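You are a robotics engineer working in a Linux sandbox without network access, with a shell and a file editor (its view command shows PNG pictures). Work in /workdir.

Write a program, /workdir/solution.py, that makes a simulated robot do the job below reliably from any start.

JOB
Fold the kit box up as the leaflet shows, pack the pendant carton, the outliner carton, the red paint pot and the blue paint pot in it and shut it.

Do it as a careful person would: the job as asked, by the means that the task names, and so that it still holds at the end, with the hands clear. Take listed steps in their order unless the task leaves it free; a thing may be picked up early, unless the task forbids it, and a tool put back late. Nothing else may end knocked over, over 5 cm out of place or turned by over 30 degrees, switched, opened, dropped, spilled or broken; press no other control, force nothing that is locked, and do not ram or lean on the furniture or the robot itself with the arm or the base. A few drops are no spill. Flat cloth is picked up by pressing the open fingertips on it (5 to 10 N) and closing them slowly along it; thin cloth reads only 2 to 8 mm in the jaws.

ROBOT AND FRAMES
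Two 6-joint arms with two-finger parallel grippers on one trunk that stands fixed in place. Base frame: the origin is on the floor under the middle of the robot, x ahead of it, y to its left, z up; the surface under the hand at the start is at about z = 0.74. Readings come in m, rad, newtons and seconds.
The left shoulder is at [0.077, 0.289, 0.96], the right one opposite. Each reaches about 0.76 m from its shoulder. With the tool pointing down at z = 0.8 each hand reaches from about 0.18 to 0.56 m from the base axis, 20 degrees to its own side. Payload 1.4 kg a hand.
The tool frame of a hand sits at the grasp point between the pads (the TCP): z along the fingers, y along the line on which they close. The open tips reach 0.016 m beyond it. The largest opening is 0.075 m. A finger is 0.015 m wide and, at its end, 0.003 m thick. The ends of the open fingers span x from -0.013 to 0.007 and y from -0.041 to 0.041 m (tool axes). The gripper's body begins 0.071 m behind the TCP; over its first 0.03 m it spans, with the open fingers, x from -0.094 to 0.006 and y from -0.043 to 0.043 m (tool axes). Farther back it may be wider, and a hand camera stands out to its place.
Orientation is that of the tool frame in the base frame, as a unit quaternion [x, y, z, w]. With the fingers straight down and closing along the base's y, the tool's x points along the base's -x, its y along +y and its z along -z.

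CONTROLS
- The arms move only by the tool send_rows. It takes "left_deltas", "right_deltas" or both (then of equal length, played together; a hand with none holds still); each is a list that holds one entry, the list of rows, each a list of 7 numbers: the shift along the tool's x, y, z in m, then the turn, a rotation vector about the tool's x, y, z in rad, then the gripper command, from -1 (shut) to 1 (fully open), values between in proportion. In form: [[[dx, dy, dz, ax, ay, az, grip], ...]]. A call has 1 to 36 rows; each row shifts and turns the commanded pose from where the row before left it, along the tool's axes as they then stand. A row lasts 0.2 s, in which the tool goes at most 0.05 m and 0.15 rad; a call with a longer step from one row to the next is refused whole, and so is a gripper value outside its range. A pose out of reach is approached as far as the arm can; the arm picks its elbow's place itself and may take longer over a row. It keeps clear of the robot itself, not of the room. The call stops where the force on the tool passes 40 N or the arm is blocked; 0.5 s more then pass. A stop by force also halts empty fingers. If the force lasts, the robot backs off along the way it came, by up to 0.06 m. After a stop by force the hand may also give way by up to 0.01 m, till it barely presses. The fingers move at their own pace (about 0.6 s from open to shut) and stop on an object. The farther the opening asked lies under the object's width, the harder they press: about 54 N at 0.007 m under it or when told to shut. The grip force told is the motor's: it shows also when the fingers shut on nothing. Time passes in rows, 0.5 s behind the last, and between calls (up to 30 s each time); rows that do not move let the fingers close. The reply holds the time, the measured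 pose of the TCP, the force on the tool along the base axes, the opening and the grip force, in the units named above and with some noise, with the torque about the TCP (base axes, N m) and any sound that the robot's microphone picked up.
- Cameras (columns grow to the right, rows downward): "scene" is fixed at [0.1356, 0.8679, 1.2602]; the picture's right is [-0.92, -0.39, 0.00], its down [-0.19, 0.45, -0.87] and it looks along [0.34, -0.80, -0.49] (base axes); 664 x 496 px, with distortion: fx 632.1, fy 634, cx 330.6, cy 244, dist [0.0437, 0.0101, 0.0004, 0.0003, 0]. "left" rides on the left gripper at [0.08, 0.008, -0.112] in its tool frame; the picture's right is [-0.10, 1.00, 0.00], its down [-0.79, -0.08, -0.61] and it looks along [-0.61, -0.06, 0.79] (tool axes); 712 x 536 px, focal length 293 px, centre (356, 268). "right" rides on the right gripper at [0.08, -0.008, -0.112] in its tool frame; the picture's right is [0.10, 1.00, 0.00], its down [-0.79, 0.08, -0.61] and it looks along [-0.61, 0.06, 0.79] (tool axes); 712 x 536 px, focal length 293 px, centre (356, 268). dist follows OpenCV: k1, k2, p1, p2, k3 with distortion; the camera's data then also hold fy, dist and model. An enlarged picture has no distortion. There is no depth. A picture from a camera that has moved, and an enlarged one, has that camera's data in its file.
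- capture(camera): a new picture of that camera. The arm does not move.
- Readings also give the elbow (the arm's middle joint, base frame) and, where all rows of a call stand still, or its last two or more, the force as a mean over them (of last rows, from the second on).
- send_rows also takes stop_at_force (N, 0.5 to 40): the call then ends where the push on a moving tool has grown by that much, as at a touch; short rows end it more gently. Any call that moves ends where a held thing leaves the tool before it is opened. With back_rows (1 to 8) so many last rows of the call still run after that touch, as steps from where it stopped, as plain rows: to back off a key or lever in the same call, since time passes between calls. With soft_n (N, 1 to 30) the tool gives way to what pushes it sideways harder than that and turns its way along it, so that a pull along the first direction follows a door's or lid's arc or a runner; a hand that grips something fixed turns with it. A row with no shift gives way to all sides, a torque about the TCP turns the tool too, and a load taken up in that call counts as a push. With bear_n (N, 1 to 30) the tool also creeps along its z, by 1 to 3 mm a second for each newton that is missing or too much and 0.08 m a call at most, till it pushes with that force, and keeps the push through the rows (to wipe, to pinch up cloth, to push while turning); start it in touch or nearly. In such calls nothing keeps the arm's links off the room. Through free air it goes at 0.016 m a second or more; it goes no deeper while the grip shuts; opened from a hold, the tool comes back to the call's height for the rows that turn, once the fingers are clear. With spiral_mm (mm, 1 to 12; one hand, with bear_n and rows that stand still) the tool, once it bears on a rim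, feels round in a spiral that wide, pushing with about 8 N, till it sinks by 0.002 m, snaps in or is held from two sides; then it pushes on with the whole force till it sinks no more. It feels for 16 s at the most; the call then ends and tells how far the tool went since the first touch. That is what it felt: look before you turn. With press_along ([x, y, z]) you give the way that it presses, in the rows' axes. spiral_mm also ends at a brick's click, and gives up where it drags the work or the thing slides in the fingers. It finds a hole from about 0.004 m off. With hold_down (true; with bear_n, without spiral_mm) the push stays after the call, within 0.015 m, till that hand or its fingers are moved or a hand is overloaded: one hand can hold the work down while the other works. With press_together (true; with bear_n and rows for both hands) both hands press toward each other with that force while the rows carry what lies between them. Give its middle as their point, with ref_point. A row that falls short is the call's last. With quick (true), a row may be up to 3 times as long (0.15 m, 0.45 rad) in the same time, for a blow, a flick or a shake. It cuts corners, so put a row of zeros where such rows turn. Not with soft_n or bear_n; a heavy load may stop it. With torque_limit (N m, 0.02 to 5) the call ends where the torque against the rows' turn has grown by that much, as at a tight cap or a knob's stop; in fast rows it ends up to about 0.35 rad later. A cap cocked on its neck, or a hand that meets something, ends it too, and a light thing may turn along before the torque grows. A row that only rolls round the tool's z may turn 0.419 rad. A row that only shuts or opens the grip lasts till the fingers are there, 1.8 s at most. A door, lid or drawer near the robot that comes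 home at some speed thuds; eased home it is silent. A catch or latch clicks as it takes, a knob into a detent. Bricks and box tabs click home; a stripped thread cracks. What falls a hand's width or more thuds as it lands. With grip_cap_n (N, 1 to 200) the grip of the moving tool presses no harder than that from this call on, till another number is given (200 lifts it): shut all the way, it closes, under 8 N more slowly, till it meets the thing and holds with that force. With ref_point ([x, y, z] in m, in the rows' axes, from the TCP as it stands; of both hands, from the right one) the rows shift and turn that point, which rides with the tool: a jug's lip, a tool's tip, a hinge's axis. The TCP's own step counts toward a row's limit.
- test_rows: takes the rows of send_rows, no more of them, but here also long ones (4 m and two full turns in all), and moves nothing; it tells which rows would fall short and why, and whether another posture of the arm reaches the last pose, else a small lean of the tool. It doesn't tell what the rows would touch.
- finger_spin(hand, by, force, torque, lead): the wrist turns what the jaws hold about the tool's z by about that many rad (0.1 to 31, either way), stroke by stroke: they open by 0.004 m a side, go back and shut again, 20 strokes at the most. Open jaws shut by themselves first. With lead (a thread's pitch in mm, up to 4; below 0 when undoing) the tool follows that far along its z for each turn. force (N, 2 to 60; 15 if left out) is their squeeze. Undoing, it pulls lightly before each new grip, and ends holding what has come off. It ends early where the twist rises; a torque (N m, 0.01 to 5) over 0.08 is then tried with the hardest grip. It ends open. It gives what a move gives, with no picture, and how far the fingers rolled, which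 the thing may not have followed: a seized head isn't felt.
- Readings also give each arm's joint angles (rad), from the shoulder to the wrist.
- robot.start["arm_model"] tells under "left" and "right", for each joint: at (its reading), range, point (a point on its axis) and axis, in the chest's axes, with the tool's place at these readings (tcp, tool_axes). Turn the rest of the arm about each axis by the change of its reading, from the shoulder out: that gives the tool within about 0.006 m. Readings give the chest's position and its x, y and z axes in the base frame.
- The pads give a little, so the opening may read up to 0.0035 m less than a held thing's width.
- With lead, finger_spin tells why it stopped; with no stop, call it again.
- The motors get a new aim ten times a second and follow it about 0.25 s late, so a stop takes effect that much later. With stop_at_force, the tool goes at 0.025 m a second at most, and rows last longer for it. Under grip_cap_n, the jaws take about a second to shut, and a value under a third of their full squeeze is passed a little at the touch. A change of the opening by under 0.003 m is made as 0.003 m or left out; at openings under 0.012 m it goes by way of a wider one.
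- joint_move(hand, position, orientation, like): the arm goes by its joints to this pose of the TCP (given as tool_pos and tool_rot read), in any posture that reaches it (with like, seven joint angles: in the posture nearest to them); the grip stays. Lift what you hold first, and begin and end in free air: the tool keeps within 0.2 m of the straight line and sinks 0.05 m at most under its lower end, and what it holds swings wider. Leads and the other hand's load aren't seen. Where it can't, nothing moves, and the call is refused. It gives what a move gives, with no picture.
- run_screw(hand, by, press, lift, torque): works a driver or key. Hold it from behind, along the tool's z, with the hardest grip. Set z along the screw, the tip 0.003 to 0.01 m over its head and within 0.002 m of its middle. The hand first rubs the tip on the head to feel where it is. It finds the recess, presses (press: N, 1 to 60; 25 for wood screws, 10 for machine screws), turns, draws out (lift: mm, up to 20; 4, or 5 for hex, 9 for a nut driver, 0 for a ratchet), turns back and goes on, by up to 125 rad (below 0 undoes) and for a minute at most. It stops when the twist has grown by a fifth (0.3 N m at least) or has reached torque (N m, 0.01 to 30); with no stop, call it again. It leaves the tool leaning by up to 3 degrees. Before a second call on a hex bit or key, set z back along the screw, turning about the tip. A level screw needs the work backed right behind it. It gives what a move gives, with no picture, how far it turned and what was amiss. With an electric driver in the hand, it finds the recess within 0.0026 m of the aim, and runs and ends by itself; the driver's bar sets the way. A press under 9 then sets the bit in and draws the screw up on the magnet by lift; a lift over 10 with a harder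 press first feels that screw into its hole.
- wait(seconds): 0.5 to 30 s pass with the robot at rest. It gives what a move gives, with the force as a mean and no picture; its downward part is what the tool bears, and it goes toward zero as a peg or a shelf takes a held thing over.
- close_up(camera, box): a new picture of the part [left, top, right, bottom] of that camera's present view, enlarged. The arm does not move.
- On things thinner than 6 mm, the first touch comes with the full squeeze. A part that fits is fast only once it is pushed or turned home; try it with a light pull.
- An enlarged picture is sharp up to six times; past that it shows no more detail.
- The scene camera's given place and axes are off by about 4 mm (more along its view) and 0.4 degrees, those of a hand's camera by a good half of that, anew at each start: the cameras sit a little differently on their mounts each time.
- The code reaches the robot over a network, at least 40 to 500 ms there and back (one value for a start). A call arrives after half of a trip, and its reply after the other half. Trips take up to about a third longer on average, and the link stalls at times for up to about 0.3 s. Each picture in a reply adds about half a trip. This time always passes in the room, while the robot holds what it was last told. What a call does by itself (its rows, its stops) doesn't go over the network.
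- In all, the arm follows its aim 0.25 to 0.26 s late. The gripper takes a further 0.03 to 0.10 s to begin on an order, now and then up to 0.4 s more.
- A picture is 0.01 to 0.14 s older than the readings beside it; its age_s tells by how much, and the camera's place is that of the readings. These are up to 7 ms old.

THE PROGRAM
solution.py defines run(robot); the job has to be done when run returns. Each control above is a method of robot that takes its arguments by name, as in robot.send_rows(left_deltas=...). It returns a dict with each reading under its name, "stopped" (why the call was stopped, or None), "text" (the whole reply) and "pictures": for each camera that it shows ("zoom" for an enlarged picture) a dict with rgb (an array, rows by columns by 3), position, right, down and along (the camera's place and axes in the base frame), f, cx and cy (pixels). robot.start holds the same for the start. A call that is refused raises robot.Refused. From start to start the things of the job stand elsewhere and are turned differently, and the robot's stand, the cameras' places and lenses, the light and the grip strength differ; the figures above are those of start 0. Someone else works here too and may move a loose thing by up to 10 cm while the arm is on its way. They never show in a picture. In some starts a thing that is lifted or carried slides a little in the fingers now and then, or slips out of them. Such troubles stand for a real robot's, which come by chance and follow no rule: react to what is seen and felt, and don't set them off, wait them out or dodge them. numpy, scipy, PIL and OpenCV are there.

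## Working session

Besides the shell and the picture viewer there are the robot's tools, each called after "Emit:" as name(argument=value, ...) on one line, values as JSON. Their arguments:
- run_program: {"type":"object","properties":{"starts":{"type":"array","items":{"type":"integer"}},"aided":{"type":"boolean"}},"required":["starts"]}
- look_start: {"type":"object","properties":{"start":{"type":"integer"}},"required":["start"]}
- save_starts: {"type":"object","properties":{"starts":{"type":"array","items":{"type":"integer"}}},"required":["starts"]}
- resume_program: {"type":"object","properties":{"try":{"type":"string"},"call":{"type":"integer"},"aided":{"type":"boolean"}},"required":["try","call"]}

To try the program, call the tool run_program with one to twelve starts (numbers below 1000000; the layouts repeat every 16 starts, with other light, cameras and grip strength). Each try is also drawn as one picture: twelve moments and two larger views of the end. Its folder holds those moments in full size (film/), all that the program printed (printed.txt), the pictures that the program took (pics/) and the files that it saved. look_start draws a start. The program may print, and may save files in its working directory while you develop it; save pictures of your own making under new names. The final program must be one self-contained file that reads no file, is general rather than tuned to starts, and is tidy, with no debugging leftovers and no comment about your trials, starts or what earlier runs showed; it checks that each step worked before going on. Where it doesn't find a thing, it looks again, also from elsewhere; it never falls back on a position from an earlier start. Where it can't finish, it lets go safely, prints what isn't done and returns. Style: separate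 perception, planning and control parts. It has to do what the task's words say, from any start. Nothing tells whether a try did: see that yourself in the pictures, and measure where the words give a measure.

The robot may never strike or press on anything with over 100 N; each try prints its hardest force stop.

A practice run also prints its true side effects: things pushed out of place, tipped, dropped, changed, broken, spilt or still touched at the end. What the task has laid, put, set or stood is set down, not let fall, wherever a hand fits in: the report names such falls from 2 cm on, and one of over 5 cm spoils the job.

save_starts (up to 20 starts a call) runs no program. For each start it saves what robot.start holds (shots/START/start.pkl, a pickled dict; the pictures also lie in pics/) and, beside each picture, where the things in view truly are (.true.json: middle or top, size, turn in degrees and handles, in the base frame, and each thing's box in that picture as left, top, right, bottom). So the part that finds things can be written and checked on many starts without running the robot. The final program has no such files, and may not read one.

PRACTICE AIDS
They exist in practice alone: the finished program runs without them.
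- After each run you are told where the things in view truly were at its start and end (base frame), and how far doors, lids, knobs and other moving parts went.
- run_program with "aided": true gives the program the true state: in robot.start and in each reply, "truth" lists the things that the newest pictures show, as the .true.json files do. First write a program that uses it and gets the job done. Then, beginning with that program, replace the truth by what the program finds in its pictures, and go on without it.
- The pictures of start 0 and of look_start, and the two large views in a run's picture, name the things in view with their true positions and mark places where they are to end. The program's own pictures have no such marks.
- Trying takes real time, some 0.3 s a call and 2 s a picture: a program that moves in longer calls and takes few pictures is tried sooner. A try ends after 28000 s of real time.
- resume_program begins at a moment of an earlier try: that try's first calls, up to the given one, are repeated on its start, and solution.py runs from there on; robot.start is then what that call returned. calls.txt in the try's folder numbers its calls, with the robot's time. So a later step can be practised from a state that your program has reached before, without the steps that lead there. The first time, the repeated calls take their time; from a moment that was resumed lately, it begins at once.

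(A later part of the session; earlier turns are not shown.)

View /tmp/m.png

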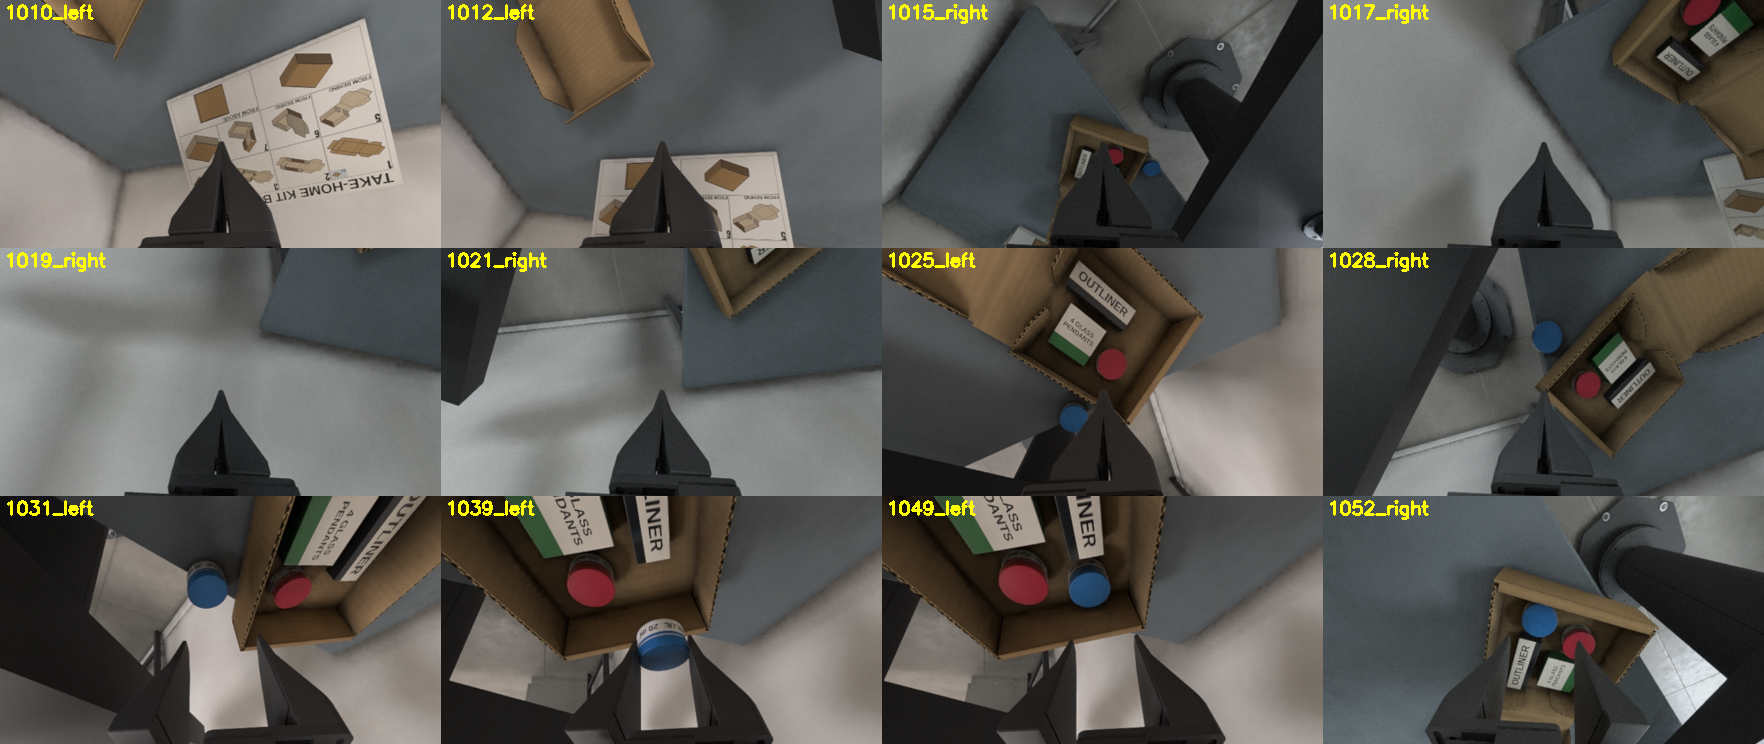

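View /tmp/n.png

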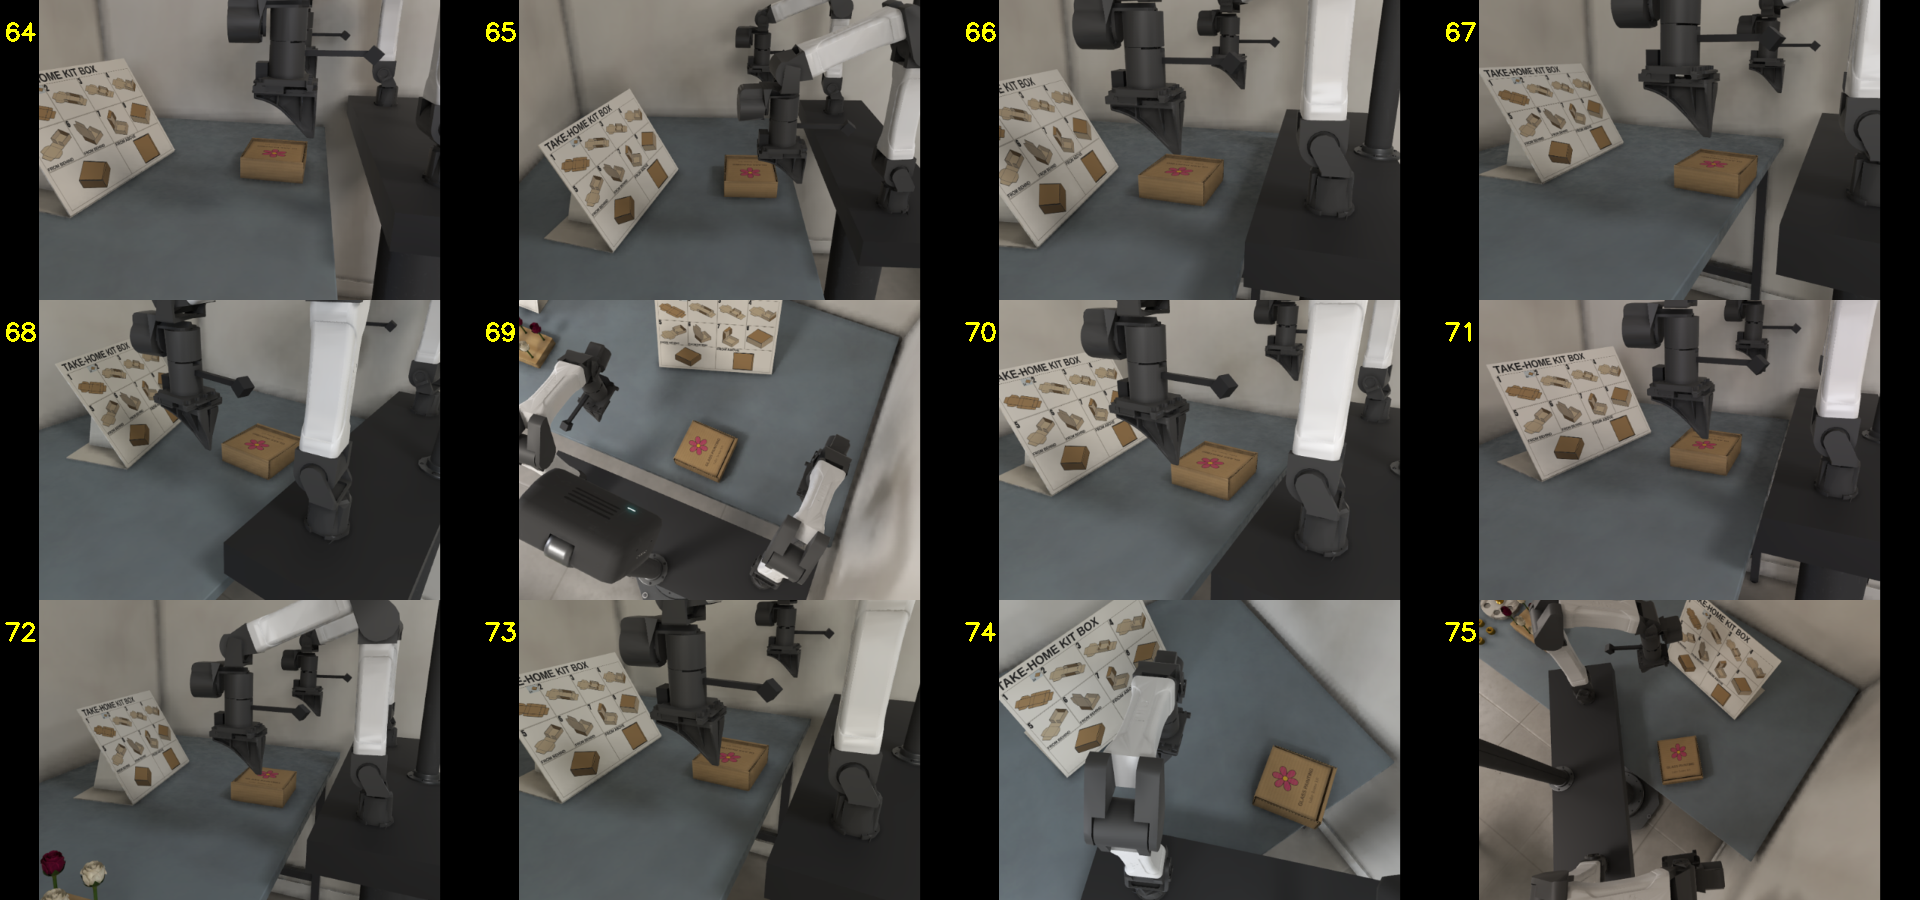

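Emit:
run_program(starts=[76,77,78,79])

```text
start 76: the program ran to its end; ended at 2603 s after 1136 calls; force stops 1, the hardest at 40 N; side effects: none; picture: runs/077_start76/film.png
truly, at the start (base frame, m): kit box middle [0.388, 0.133, 0.741], turned -33.0 degrees; pendant carton middle [0.377, -0.26, 0.75], turned 34.0 degrees; kit box inside top [0.389, 0.134, 0.743], turned -33.0 degrees; outliner carton middle [0.569, -0.236, 0.75], turned -131.0 degrees; red paint pot middle [0.358, -0.175, 0.752], turned -16.0 degrees; blue paint pot middle [0.285, -0.202, 0.752], turned -153.0 degrees; kit box front wall middle [0.328, 0.042, 0.741], turned to -0.0 degrees (shut 90.0, open 0.0); kit box left front ear middle [0.243, 0.099, 0.741], turned to -0.0 degrees (shut 90.0, open 0.0); kit box wall top middle [0.312, 0.017, 0.741], turned to -0.0 degrees (shut 90.0, open 0.0); kit box left side middle [0.301, 0.189, 0.741], turned to -0.0 degrees (shut 90.0, open 0.0); kit box inner wall middle [0.296, -0.007, 0.741], turned to 0.0 degrees (shut 90.0, open 0.0); kit box right front ear middle [0.415, -0.014, 0.741], turned to -0.0 degrees (shut 90.0, open 0.0); kit box right side middle [0.474, 0.076, 0.741], turned to -0.0 degrees (shut 90.0, open 0.0); kit box back wall middle [0.447, 0.223, 0.741], turned to -0.0 degrees (shut 90.0, open 0.0); kit box left back ear middle [0.36, 0.279, 0.741], turned to 0.0 degrees (shut 90.0, open 0.0); kit box right back ear middle [0.533, 0.167, 0.741], turned to 0.0 degrees (shut 90.0, open 0.0)
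truly, at the end (base frame, m): kit box middle [0.386, 0.202, 0.741], turned 5.0 degrees; pendant carton middle [0.353, 0.201, 0.753], turned -163.0 degrees; kit box inside top [0.386, 0.204, 0.743], turned 5.0 degrees; outliner carton middle [0.441, 0.203, 0.753], turned -95.0 degrees; red paint pot middle [0.362, 0.157, 0.755], turned 51.0 degrees; blue paint pot middle [0.419, 0.143, 0.755], turned -165.0 degrees; kit box left lid wing middle [0.293, 0.268, 0.855], turned to 43.3 degrees (shut 90.0, open 0.0); kit box lid flap middle [0.383, 0.242, 0.926], turned to 78.1 degrees (shut 90.0, open 0.0); kit box lid middle [0.379, 0.289, 0.857], turned to 55.7 degrees (shut 90.0, open 0.0); kit box left back ear middle [0.323, 0.274, 0.776], turned to 92.1 degrees (shut 90.0, open 0.0); kit box right lid wing middle [0.467, 0.283, 0.855], turned to 40.0 degrees (shut 90.0, open 0.0); kit box back wall middle [0.378, 0.299, 0.763], turned to 53.8 degrees (shut 90.0, open 0.0); kit box left side middle [0.302, 0.195, 0.767], turned to 71.9 degrees (shut 90.0, open 0.0); kit box right back ear middle [0.437, 0.286, 0.776], turned to 88.6 degrees (shut 90.0, open 0.0); kit box left front ear middle [0.336, 0.114, 0.776], turned to 78.2 degrees (shut 90.0, open 0.0); kit box right side middle [0.471, 0.209, 0.767], turned to 70.8 degrees (shut 90.0, open 0.0)
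truly, parts that move: kit box front wall turns from 90 (shut) to 0 (open) degrees: -0 at the start, -0.3 to 90.9 on the way, 38.9 at the end; kit box left front ear turns from 90 (shut) to 0 (open) degrees: -0 at the start, -9.1 to 145.8 on the way, 78.2 at the end; kit box wall top turns from 90 (shut) to 0 (open) degrees: -0 at the start, -0 to 73.4 on the way, 39.7 at the end; kit box left side turns from 90 (shut) to 0 (open) degrees: -0 at the start, -0 to 139.1 on the way, 71.9 at the end; kit box inner wall turns from 90 (shut) to 0 (open) degrees: 0 at the start, 0 to 124.5 on the way, 69.8 at the end; kit box right front ear turns from 90 (shut) to 0 (open) degrees: -0 at the start, -14.3 to 141.2 on the way, 83.9 at the end; kit box right side turns from 90 (shut) to 0 (open) degrees: -0 at the start, -0 to 141.6 on the way, 70.8 at the end; kit box back wall turns from 90 (shut) to 0 (open) degrees: -0 at the start, -1.7 to 94.9 on the way, 53.8 at the end
Trying again: the right arm did not get through: stopped in row 2 (left hand): the arm was blocked; the commanded pose is now the measured one
Trying again: the box is not where it was
Trying again: an arm did not hold still: stopped (right hand): the force on the tool passed its limit at 40 N (the readings are from after the stop); the commanded pose is now the measured one
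Trying again: the box is not where it was
Trying again: the lid is not to be seen as it should be
Trying again: the box is not where it was
Trying again: the box is not where it was
Trying again: the box is not to be seen as it should be
Trying again: the box is not where it was
Trying again: the box is not where it was
Stopped: shutting the lid did not work. Not done: shutting the lid.

start 77: the program ran to its end; ended at 2564 s after 1049 calls; force stops 1, the hardest at 40 N; side effects: none; picture: runs/077_start77/film.png
truly, at the start (base frame, m): kit box middle [0.481, -0.054, 0.741], turned 10.0 degrees; pendant carton middle [0.617, -0.298, 0.75], turned -176.0 degrees; kit box inside top [0.481, -0.053, 0.743], turned 10.0 degrees; outliner carton middle [0.444, -0.366, 0.75], turned 154.0 degrees; red paint pot middle [0.59, -0.379, 0.752], turned -123.0 degrees; blue paint pot middle [0.356, -0.256, 0.752], turned -105.0 degrees; kit box left back ear middle [0.361, 0.033, 0.741], turned to 0.0 degrees (shut 90.0, open 0.0); kit box left side middle [0.38, -0.072, 0.741], turned to -0.0 degrees (shut 90.0, open 0.0); kit box left lid wing middle [0.353, 0.141, 0.741], turned to 0.0 degrees (shut 90.0, open 0.0); kit box back wall middle [0.462, 0.052, 0.741], turned to -0.0 degrees (shut 90.0, open 0.0); kit box left front ear middle [0.399, -0.178, 0.741], turned to -0.0 degrees (shut 90.0, open 0.0); kit box lid middle [0.444, 0.154, 0.741], turned to 0.0 degrees (shut 90.0, open 0.0); kit box front wall middle [0.501, -0.161, 0.741], turned to -0.0 degrees (shut 90.0, open 0.0); kit box wall top middle [0.506, -0.19, 0.741], turned to -0.0 degrees (shut 90.0, open 0.0); kit box right back ear middle [0.564, 0.07, 0.741], turned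 to 0.0 degrees (shut 90.0, open 0.0); kit box inner wall middle [0.511, -0.219, 0.741], turned to -0.0 degrees (shut 90.0, open 0.0)
truly, at the end (base frame, m): kit box middle [0.366, 0.019, 0.741], turned -2.0 degrees; kit box back wall middle [0.368, 0.102, 0.768], turned to 87.8 degrees (shut 90.0, open 0.0); kit box wall top middle [0.363, -0.059, 0.795], turned to 88.4 degrees (shut 90.0, open 0.0); kit box front wall middle [0.363, -0.062, 0.768], turned to 89.5 degrees (shut 90.0, open 0.0); kit box inner wall middle [0.363, -0.055, 0.769], turned to 90.8 degrees (shut 90.0, open 0.0); kit box lid middle [0.366, 0.027, 0.791], turned to 94.7 degrees (shut 90.0, open 0.0); kit box left lid wing middle [0.295, 0.026, 0.771], turned to 93.8 degrees (shut 90.0, open 0.0); kit box left side middle [0.289, 0.022, 0.768], turned to 89.7 degrees (shut 90.0, open 0.0); kit box right side middle [0.442, 0.017, 0.768], turned to 89.7 degrees (shut 90.0, open 0.0); red rosebud middle [0.581, 0.64, 0.806], turned -90.0 degrees
truly, parts that move: kit box left back ear turns from 90 (shut) to 0 (open) degrees: 0 at the start, -0.2 to 151.1 on the way, 89.5 at the end; kit box left side turns from 90 (shut) to 0 (open) degrees: -0 at the start, -0 to 134.3 on the way, 89.7 at the end; kit box left lid wing turns from 90 (shut) to 0 (open) degrees: 0 at the start, 0 to 157.4 on the way, 93.8 at the end; kit box back wall turns from 90 (shut) to 0 (open) degrees: -0 at the start, -1.8 to 90.5 on the way, 87.8 at the end; kit box left front ear turns from 90 (shut) to 0 (open) degrees: -0 at the start, -0.2 to 159 on the way, 89.6 at the end; kit box lid turns from 90 (shut) to 0 (open) degrees: 0 at the start, -0.6 to 94.7 on the way, 94.7 at the end; kit box front wall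 turns from 90 (shut) to 0 (open) degrees: -0 at the start, -0.3 to 92.2 on the way, 89.5 at the end; kit box wall top turns from 90 (shut) to 0 (open) degrees: -0 at the start, -1.4 to 90.7 on the way, 88.4 at the end
Trying again: the right arm did not get through: row 1 (row 1: the arm would meet the robot's body; short by 0.009 m and 0.07 rad)
Trying again: the left arm did not get through: stopped in row 2 (left hand): the force on the tool passed its limit at 40 N (the readings are from after the stop); the commanded pose is now the measured one
The box is folded, packed and shut.

start 78: the program ran to its end; ended at 2234 s after 965 calls; force stops 0; side effects: none; picture: runs/077_start78/film.png
truly, at the start (base frame, m): kit box middle [0.343, 0.113, 0.741], turned -29.0 degrees; pendant carton middle [0.319, -0.325, 0.75], turned 14.0 degrees; kit box inside top [0.344, 0.114, 0.743], turned -29.0 degrees; outliner carton middle [0.483, -0.174, 0.75], turned 30.0 degrees; red paint pot middle [0.24, -0.16, 0.752], turned -21.0 degrees; blue paint pot middle [0.243, -0.253, 0.752], turned -8.0 degrees; kit box front wall middle [0.29, 0.018, 0.741], turned to -0.0 degrees (shut 90.0, open 0.0); kit box wall top middle [0.275, -0.008, 0.741], turned to -0.0 degrees (shut 90.0, open 0.0); kit box left front ear middle [0.2, 0.069, 0.741], turned to -0.0 degrees (shut 90.0, open 0.0); kit box inner wall middle [0.261, -0.034, 0.741], turned to -0.0 degrees (shut 90.0, open 0.0); kit box left side middle [0.253, 0.163, 0.741], turned to -0.0 degrees (shut 90.0, open 0.0); kit box right front ear middle [0.38, -0.031, 0.741], turned to -0.0 degrees (shut 90.0, open 0.0); kit box right side middle [0.433, 0.062, 0.741], turned to -0.0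 degrees (shut 90.0, open 0.0); kit box back wall middle [0.396, 0.207, 0.741], turned to -0.0 degrees (shut 90.0, open 0.0); kit box left back ear middle [0.306, 0.257, 0.741], turned to 0.0 degrees (shut 90.0, open 0.0); kit box right back ear middle [0.485, 0.156, 0.741], turned to 0.0 degrees (shut 90.0, open 0.0)
truly, at the end (base frame, m): kit box left back ear middle [0.327, 0.092, 0.768], turned to 89.5 degrees (shut 90.0, open 0.0); kit box back wall middle [0.374, 0.095, 0.768], turned to 87.8 degrees (shut 90.0, open 0.0); kit box wall top middle [0.37, -0.066, 0.795], turned to 88.0 degrees (shut 90.0, open 0.0); kit box front wall middle [0.37, -0.069, 0.768], turned to 89.5 degrees (shut 90.0, open 0.0); kit box inner wall middle [0.37, -0.062, 0.769], turned to 91.2 degrees (shut 90.0, open 0.0); kit box lid middle [0.372, 0.019, 0.791], turned to 94.7 degrees (shut 90.0, open 0.0); kit box left lid wing middle [0.302, 0.019, 0.771], turned to 94.8 degrees (shut 90.0, open 0.0); kit box left side middle [0.295, 0.014, 0.768], turned to 89.7 degrees (shut 90.0, open 0.0); kit box right side middle [0.449, 0.011, 0.768], turned to 89.7 degrees (shut 90.0, open 0.0)
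truly, parts that move: kit box front wall turns from 90 (shut) to 0 (open) degrees: -0 at the start, -0.3 to 91.1 on the way, 89.5 at the end; kit box wall top turns from 90 (shut) to 0 (open) degrees: -0 at the start, -1.7 to 90.3 on the way, 88 at the end; kit box left front ear turns from 90 (shut) to 0 (open) degrees: -0 at the start, -5 to 150.7 on the way, 89.6 at the end; kit box inner wall turns from 90 (shut) to 0 (open) degrees: -0 at the start, -0.1 to 122.3 on the way, 91.2 at the end; kit box left side turns from 90 (shut) to 0 (open) degrees: -0 at the start, -0 to 137 on the way, 89.7 at the end; kit box right front ear turns from 90 (shut) to 0 (open) degrees: -0 at the start, -7 to 149.6 on the way, 89.6 at the end; kit box right side turns from 90 (shut) to 0 (open) degrees: -0 at the start, -0 to 138.1 on the way, 89.7 at the end; kit box back wall turns from 90 (shut) to 0 (open) degrees: -0 at the start, -1.3 to 90.5 on the way, 87.8 at the end
The box is folded, packed and shut.

start 79: the program ran to its end; ended at 2493 s after 1089 calls; force stops 0; side effects: none; picture: runs/077_start79/film.png
truly, at the start (base frame, m): kit box middle [0.491, 0.007, 0.741], turned -23.0 degrees; pendant carton middle [0.368, -0.182, 0.75], turned -115.0 degrees; kit box inside top [0.492, 0.009, 0.743], turned -23.0 degrees; outliner carton middle [0.358, -0.311, 0.75], turned -156.0 degrees; red paint pot middle [0.659, -0.175, 0.752], turned -70.0 degrees; blue paint pot middle [0.579, -0.286, 0.752], turned 83.0 degrees; kit box left front ear middle [0.354, -0.052, 0.741], turned to -0.0 degrees (shut 90.0, open 0.0); kit box inner wall middle [0.426, -0.147, 0.741], turned to 0.0 degrees (shut 90.0, open 0.0); kit box left side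 middle [0.396, 0.047, 0.741], turned to -0.0 degrees (shut 90.0, open 0.0); kit box wall top middle [0.437, -0.12, 0.741], turned to -0.0 degrees (shut 90.0, open 0.0); kit box front wall middle [0.449, -0.092, 0.741], turned to -0.0 degrees (shut 90.0, open 0.0); kit box left back ear middle [0.438, 0.146, 0.741], turned to 0.0 degrees (shut 90.0, open 0.0); kit box right front ear middle [0.544, -0.132, 0.741], turned to -0.0 degrees (shut 90.0, open 0.0); kit box back wall middle [0.533, 0.107, 0.741], turned to -0.0 degrees (shut 90.0, open 0.0); kit box left lid wing middle [0.49, 0.241, 0.741], turned to 0.0 degrees (shut 90.0, open 0.0); kit box right side middle [0.586, -0.033, 0.741], turned to -0.0 degrees (shut 90.0, open 0.0)
truly, at the end (base frame, m): kit box middle [0.375, 0.01, 0.741], turned -2.0 degrees; kit box left back ear middle [0.331, 0.09, 0.768], turned to 89.5 degrees (shut 90.0, open 0.0); kit box wall top middle [0.372, -0.069, 0.795], turned to 87.6 degrees (shut 90.0, open 0.0); kit box back wall middle [0.378, 0.092, 0.768], turned to 87.8 degrees (shut 90.0, open 0.0); kit box front wall middle [0.372, -0.072, 0.768], turned to 89.5 degrees (shut 90.0, open 0.0); kit box inner wall middle [0.372, -0.065, 0.769], turned to 91.6 degrees (shut 90.0, open 0.0); kit box left lid wing middle [0.303, 0.017, 0.771], turned to 88.1 degrees (shut 90.0, open 0.0); kit box lid middle [0.375, 0.017, 0.791], turned to 94.7 degrees (shut 90.0, open 0.0); kit box left side middle [0.298, 0.013, 0.768], turned to 89.7 degrees (shut 90.0, open 0.0); kit box right side middle [0.452, 0.007, 0.768], turned to 89.7 degrees (shut 90.0, open 0.0)
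truly, parts that move: kit box left front ear turns from 90 (shut) to 0 (open) degrees: -0 at the start, -2.3 to 145.9 on the way, 89.6 at the end; kit box inner wall turns from 90 (shut) to 0 (open) degrees: 0 at the start, 0 to 123.8 on the way, 91.6 at the end; kit box left side turns from 90 (shut) to 0 (open) degrees: -0 at the start, -0 to 135.5 on the way, 89.7 at the end; kit box wall top turns from 90 (shut) to 0 (open) degrees: -0 at the start, -2.9 to 90.3 on the way, 87.6 at the end; kit box front wall turns from 90 (shut) to 0 (open) degrees: -0 at the start, -0.8 to 90.8 on the way, 89.5 at the end; kit box left back ear turns from 90 (shut) to 0 (open) degrees: 0 at the start, -2.2 to 153 on the way, 89.5 at the end; kit box right front ear turns from 90 (shut) to 0 (open) degrees: -0 at the start, -2.2 to 149.2 on the way, 89.6 at the end; kit box back wall turns from 90 (shut) to 0 (open) degrees: -0 at the start, -1.7 to 90.5 on the way, 87.8 at the end
Trying again: the right arm did not get through: row 1 (row 1: the arm would meet the other arm; short by 0.005 m and 0.017 rad)
The box is folded, packed and shut.
```

View /workdir/runs/077_start76/film.png

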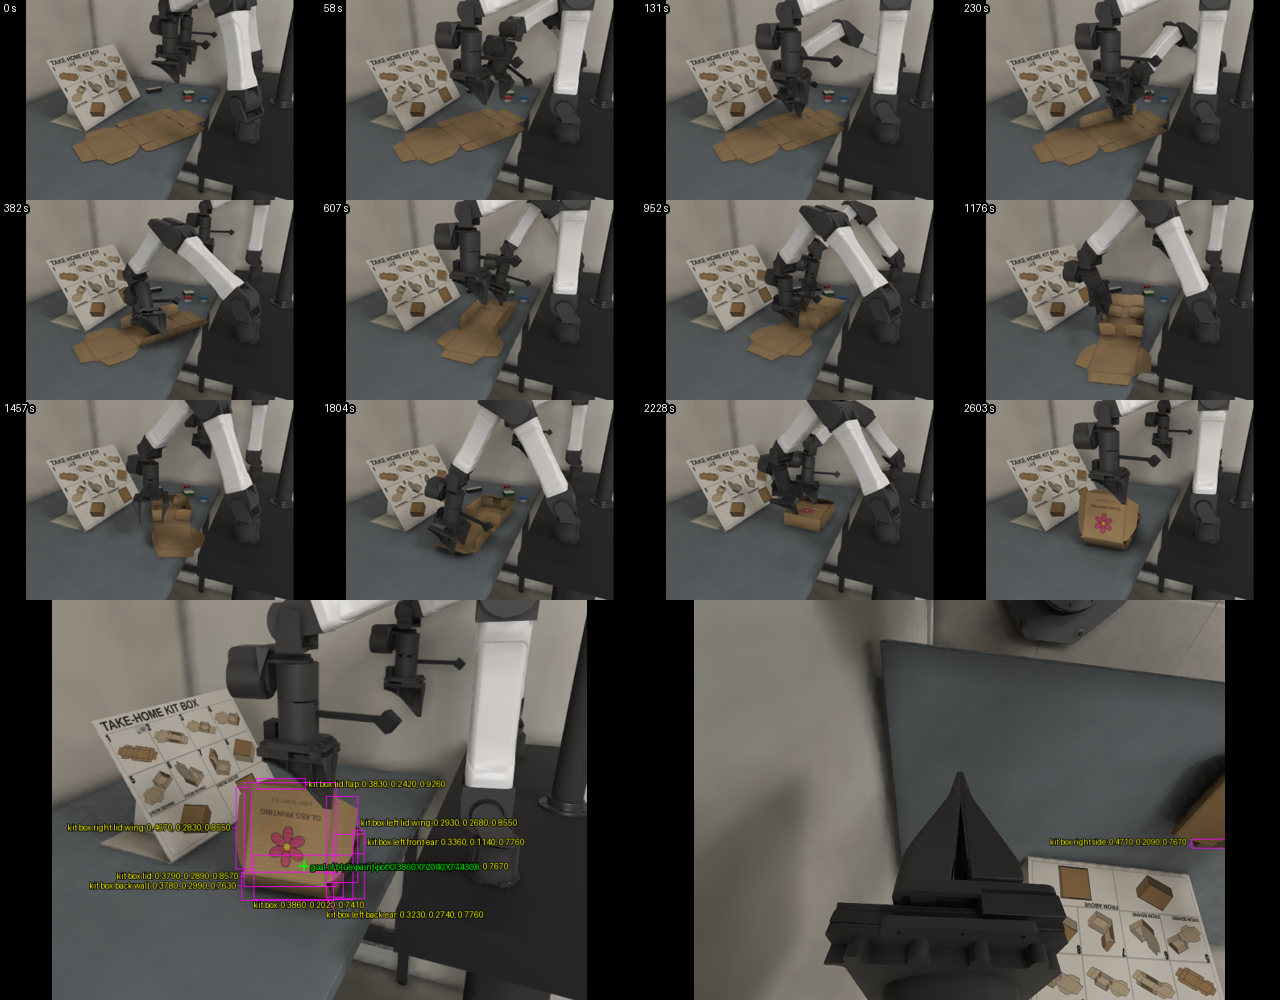

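```bash
cd /workdir
head -3 runs/077_start76/calls.txt | cut -c1-200; grep -n -i "stop\|block\|click\|thud" runs/077_start76/calls.txt | cut -c1-200 | head -20; ls runs/077_start76/pics/*.png | sed 's/.*\///; s/.png//; s/_left/l/; s/_right/r/' | sort -n | tr '\n' ' '
```

```text
1 2.6 s send_rows
2 4.5 s send_rows
3 4.6 s capture
000_scene 000l 000r 003r 006r 008r 013l 015l 018l 020l 025r 027r 030r 032r 035r 039r 041r 045l 048l 050l 054r 081r 101r 120r 122r 125r 127r 148r 150r 155l 176l 194l 209l 211l 213l 216l 234l 237r 239r 258r 262l 268l 271l 274r 296r 311r 327r 329r 331r 335l 341l 343l 345r 353l 371l 374r 376r 384l 403l 406l 408l 416r 442l 444l 446l 454r 480r 483l 485l 492r 494l 497l 505r 523r 527l 529l 536r 559l 582r 587r 592l 598l 601r 604l 627l 640l 657l 659l 661l 663l 684l 686l 688l 695l 697l 700l 719l 735l 737l 739l 741l 761l 763l 765l 785l 801l 803l 805l 807l 826l 828l 830r 839l 856l 858r 861l 867l 869l 872r 882r 891r 893r 902r 911r 913r 922r 933r 935r 944r 956r 958r 964l 968l 970l 973r 979l 992r 997r 999r 1024l 1026l 1030r 1036l 1040l 1042l 1044r 1047r 1053l 1061r 1066r 1072l 1074l 1077l 1080r 1087l 1091l 1094l 1096l 1099l 1101l 1103l 1105l 1108r 1110r 1112r 1114r 1116l 1118l 1120l 1123r 1128l 1132l 1134l 1136l 1139l 1142l 1144l 1146l 1149r 1151r 1153r 1155r 1157l 1159l 1161l 1163r 1166l 1169r 1175l 1179l 1181l 1183l 1186r 1192l 1196l 1198l 1201l 
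```

```bash
cd /workdir && sed -n '/^class Latching/,/^def pull_item/p' src/e_control.py
```

```text
class Latching(Pushing):
    """One hand rolls the inner wall over and pinches it; the other presses on the wall's top till the tabs click."""

    PINCHED = 6.0, 12.0, 26.0  # openings with front wall, ear and inner wall in the jaws: least, snug, largest
    TRIALS = (22, 8), (28, 8), (28, 50), (28, 6), (32, 50), (32, 6)  # force on the top, and squeeze

    def __init__(self, rig, plan):
        super().__init__(rig, plan.roll)
        self.press, self.clicks = plan.press, rig.link.clicks

    @property
    def latched(self):
        return self.rig.link.clicks >= self.clicks + 2

    def squeeze(self, cap):
        """A hard pinch brings the tabs over their slots; a light one lets them slide down."""
        if self.hand.squeeze > cap + 6:
            self.hand.move(Goal(grip=self.hand.opening + 6), Goal())
        self.hand.move(Goal(grip=0), *[Goal()] * 5, grip_cap=cap)

    def pinch(self):
        """The ears stand proud of the wall, and the inner wall has to wedge them down."""
        (least, snug, largest), goal = self.PINCHED, self.plan.path[-1]
        for number, cap in enumerate((30, 30, 50, 50, 50, 50, 50)):
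            if number > 2 and self.hand.opening < snug:
                break
            self.hand.trim = self.hand.trim * (0.4 if self.hand.opening < largest else 1.0)
            self.hand.move(replace(goal, p=goal.p + self.slid()), *[Goal()] * 8, grip_cap=cap)
        self.hand.trim, pinched = np.zeros(6), least < self.hand.opening < largest
        if self.hand.opening < snug:
            self.squeeze(8)
        return pinched

    def press_home(self):
        rig, presser = self.rig, self.holder
        rig.expect(self.box.folded(ROLLED).moved(*(self.box.origin + self.slid())[:2], self.box.yaw), 4, 2)
        self.let_go()
        rig.travel(presser, replace(self.press, p=self.press.p + self.shift + STANDOFF * Z, grip=0.0))
        rig.take_in(rig.view(presser))
        foot = presser.touch_down(rig.room.box.at(*self.box.local(self.press.p)), 6)
        for force, cap in self.TRIALS:
            if not self.latched:
                presser.move(Goal(foot, force=-force * Z))
                self.squeeze(cap)
        if self.latched:  # out of the pinch, the tabs go all the way down
            self.hand.move(Goal(grip=20), Goal(), Goal())
            presser.move(*[Goal(foot, force=-30 * Z)] * 6)
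        presser.move(Goal(foot))

    def run(self):
        """Gives the angles that the creases should have afterward."""
        self.hold_down()
        self.approach()
        self.follow(self.plan.path[1:-1])
        pinched = self.pinch()
        if pinched:
            self.press_home()
        self.hand.move(Goal(grip=36 if self.latched else MAX_OPENING), *[Goal()] * 3, grip_cap=20)
        self.rig.lift_off(self.hand)
        self.let_go()
        return LATCHED if self.latched else {"front": 52, "top": 25 if pinched else 8, "inner": 72 if pinched else 62}


class Closing:
    """Carries out a plan for shutting the lid."""

    def __init__(self, rig, plan):
        self.rig, self.plan, self.box = rig, plan, rig.room.box
        self.rear, self.fore = Pushing(rig, plan.over), Pushing(rig, plan.tuck)

    def measure(self, angles):
        """Gives the view, after the box was fitted to it."""
        rig = self.rig
        rig.expect(rig.room.box.folded(angles), 7, 3)
        view = rig.view(self.fore.hand)
        if not rig.confirm([view], ("lid", "flap"), sure=0.7):
            raise Trouble("the lid is not to be seen as it should be")
        return view

    def bend_flap(self):
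        """Gives the box once the flap's edge hangs over its inside."""
        room, self.fore.shift = self.rig.room, np.zeros(3)
        self.measure({"back": 90, "lid": AJAR})
        strokes = self.plan.flap_strokes(room.box)
        for limit in (-67, -69, -71):
            self.fore.follow(strokes)
            view = self.measure({"flap": 265 - room.box.angles["back"] - room.box.angles["lid"]})
            box = room.box.folded({"flap": measure_flap(view, room.box)})
            if flap_edge(box)[0] > limit:
                return box
            strokes = self.plan.flap_strokes(box)[-1:]
        self.fore.follow(self.plan.back_off.path[-1:])
        raise Trouble("the flap does not go in")

    def run(self):
        rig, plan, rear, fore = self.rig, self.plan, self.rear, self.fore
        rig.park(rear.hand)
        rear.stop_with(plan.stop.path)
        rear.approach()
        rear.follow(plan.over.path[1:])
        fore.shift, rear.foot = rear.shift, None
        fore.follow(plan.back_off.path)
        box = self.bend_flap()
        shift, astray = box.at(0, -70, 0) - self.box.at(0, -70, 0), rear.hand.where() - plan.over.path[-1].p
        for angle, lower, tuck in zip(LOWERING, plan.lower.path, plan.tuck.path):
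            rear.step(lower)
            fore.shift = shift + (rear.hand.where() - lower.p - astray) * (1, 1, 0)
            if angle > box.angles["lid"] - 3:
                fore.step(tuck)
        rear.step(plan.lower.path[-1])
        fore.follow(plan.press.path)
        fore.let_go()


def slide_box(rig, plan):
    """Takes the blank by a raised side and slides it to another place."""
    hand, path = rig.hands[plan.hand], plan.path
    rig.park(rig.other(hand))
    rig.travel(hand, path[0])
    shift = rig.sight(hand, rig.room.box, path[1].p)
    hand.move(*(replace(goal, p=goal.p + shift) for goal in path[1:4]), grip_cap=20)
    hand.move(*path[4:-2])
    hand.move(Goal(hand.where()), Goal(grip=path[-1].grip))
    hand.move(Goal(hand.where() + path[-1].p - path[-2].p))


def pull_item(rig, plan, item):
```

```bash
cd /workdir && cat > t/pp.py <<'E'
import sys,glob,cv2,numpy as np
d=glob.glob(f'/workdir/runs/{sys.argv[1]}*')[0];c=int(sys.argv[2]);out=[]
for n in sys.argv[3:]:
    p=glob.glob(f'{d}/pics/{int(n):03d}_*.png')[0];im=cv2.imread(p)[:400];im=cv2.resize(im,None,fx=1900/c/712,fy=1900/c/712);im=np.uint8(255*(im/255)**.75);cv2.putText(im,p.split('/')[-1][:-4],(4,18),0,.6,(0,255,255),2);out.append(im)
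while len(out)%c: out.append(out[0]*0)
cv2.imwrite('/tmp/m.png',np.vstack([np.hstack(out[i:i+c]) for i in range(0,len(out),c)]))
E
python3 t/pp.py 077_start76 4 956 958 964 968 970 973 979 992 997 999 1024 1026 1030 1036 1040 1042; grep -n "" runs/077_start76/calls.txt | sed -n '900,975p' | awk '{printf "%s:%s:%s ", $1,$2,substr($4,1,3)}' | sed 's/[0-9]*://' | cut -c1-1800; cat runs/077_start76/printed.txt | cut -c1-140 | head -3
```

```text
900:2143.8:sen 901:901:2143.9:cap 902:902:2145.7:sen 903:903:2148.1:sen 904:904:2152.3:sen 905:905:2152.5:cap 906:906:2155.3:sen 907:907:2155.4:cap 908:908:2159.0:sen 909:909:2160.4:sen 910:910:2160.6:cap 911:911:2163.2:sen 912:912:2164.2:sen 913:913:2165.3:sen 914:914:2166.3:sen 915:915:2169.8:sen 916:916:2169.9:cap 917:917:2171.6:sen 918:918:2173.8:sen 919:919:2176.2:sen 920:920:2178.3:sen 921:921:2180.1:sen 922:922:2181.8:sen 923:923:2183.0:sen 924:924:2184.2:sen 925:925:2185.5:sen 926:926:2186.7:sen 927:927:2188.4:sen 928:928:2190.0:sen 929:929:2190.1:cap 930:930:2192.2:sen 931:931:2193.4:sen 932:932:2194.6:sen 933:933:2195.9:sen 934:934:2196.0:cap 935:935:2197.7:sen 936:936:2197.8:cap 937:937:2199.2:sen 938:938:2200.9:sen 939:939:2201.9:sen 940:940:2202.9:sen 941:941:2204.0:sen 942:942:2205.2:sen 943:943:2206.3:sen 944:944:2207.3:sen 945:945:2208.3:sen 946:946:2209.4:sen 947:947:2210.4:sen 948:948:2211.9:sen 949:949:2213.6:sen 950:950:2215.5:sen 951:951:2216.8:sen 952:952:2228.2:wai 953:953:2229.9:sen 954:954:2232.1:sen 955:955:2234.2:sen 956:956:2236.8:sen 957:957:2240.7:sen 958:958:2241.5:joi 959:959:2242.8:sen 960:960:2242.9:cap 961:961:2247.5:sen 962:962:2247.7:cap 963:963:2251.5:sen 964:964:2252.9:joi 965:965:2255.8:sen 966:966:2255.9:cap 967:967:2258.5:sen 968:968:2259.6:sen 969:969:2260.6:sen 970:970:2261.6:sen 971:971:2263.9:sen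 972:972:2264.0:cap 973:973:2265.8:sen 974:974:2268.1:sen 975:975:2271.1:sen 
Trying again: the right arm did not get through: stopped in row 2 (left hand): the arm was blocked; the commanded pose is now the measured o
Trying again: the box is not where it was
Trying again: an arm did not hold still: stopped (right hand): the force on the tool passed its limit at 40 N (the readings are from after t
```

View /tmp/m.png

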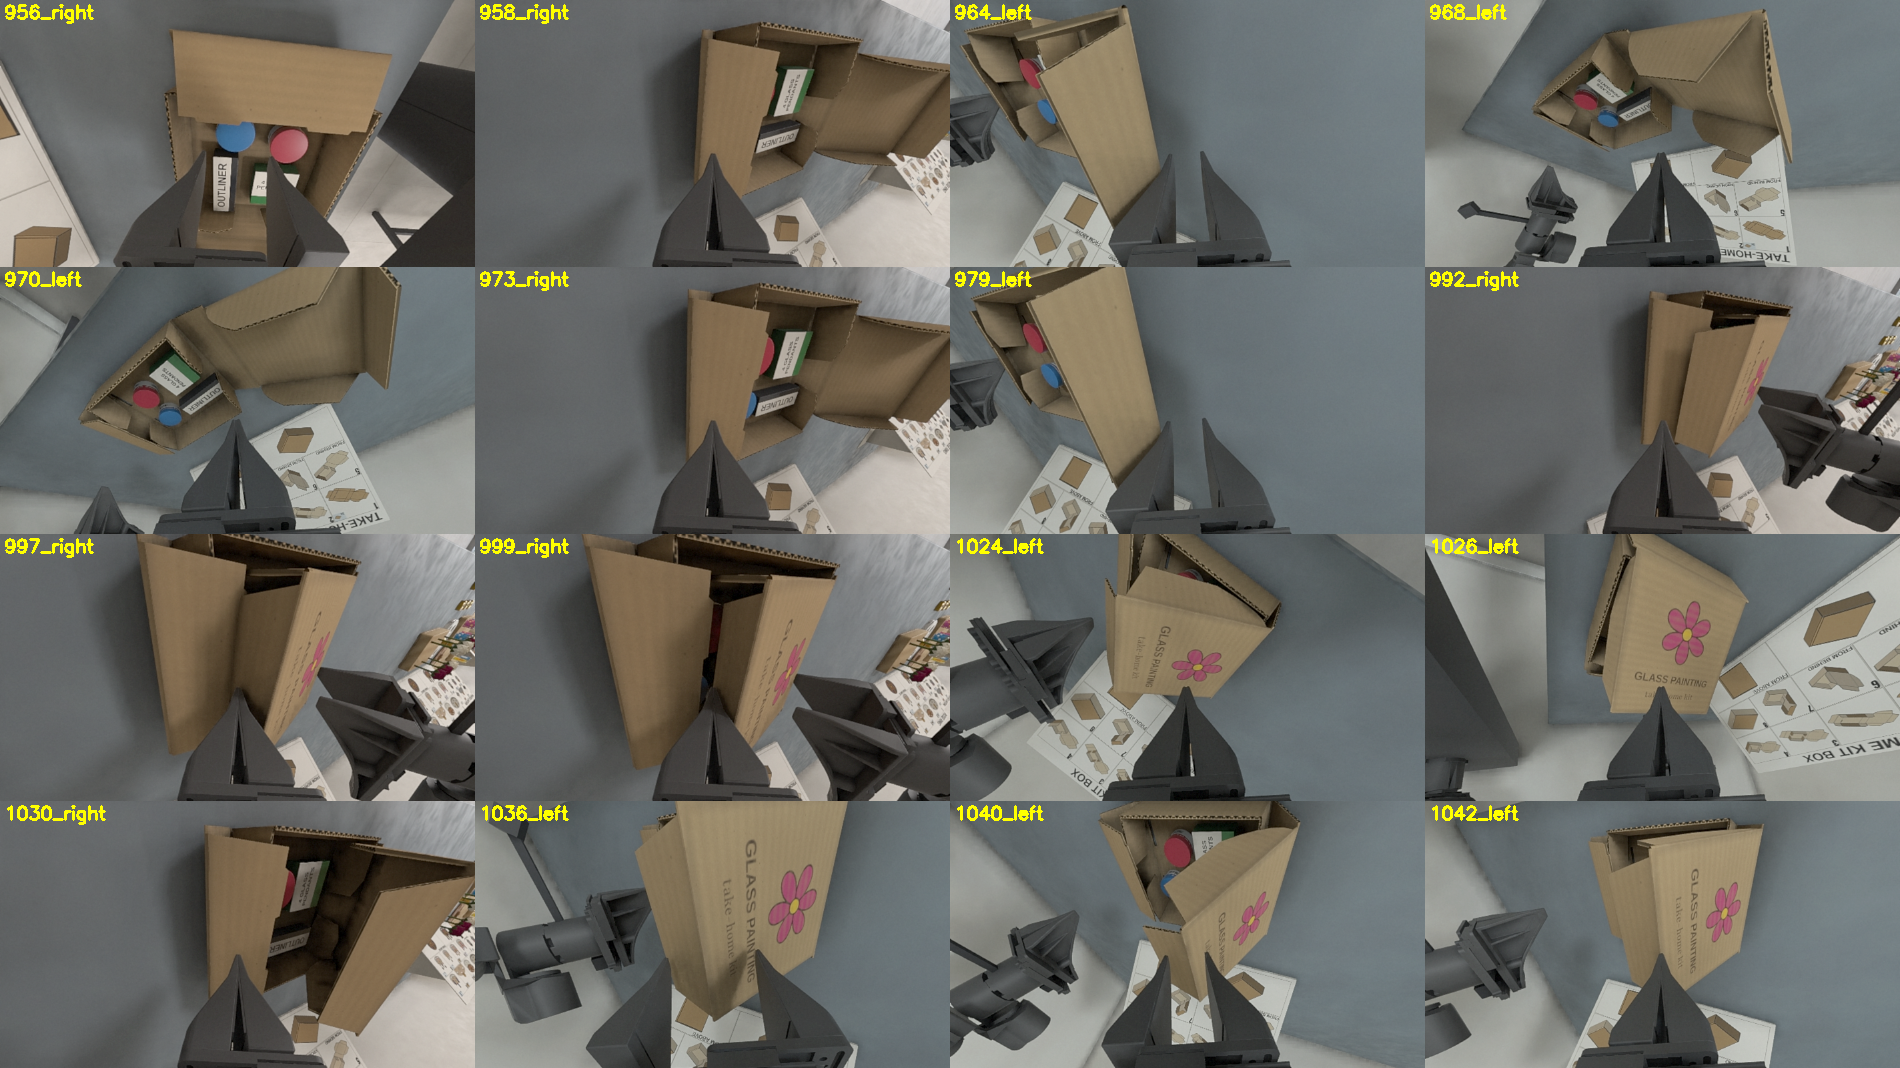

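```bash
cd /workdir && python3 t/pp.py 077_start76 4 587 592 598 601 604 627 640 657 659 661 663 684 695 697 737 763 803 828 858 882
```

```text
(no output)
```

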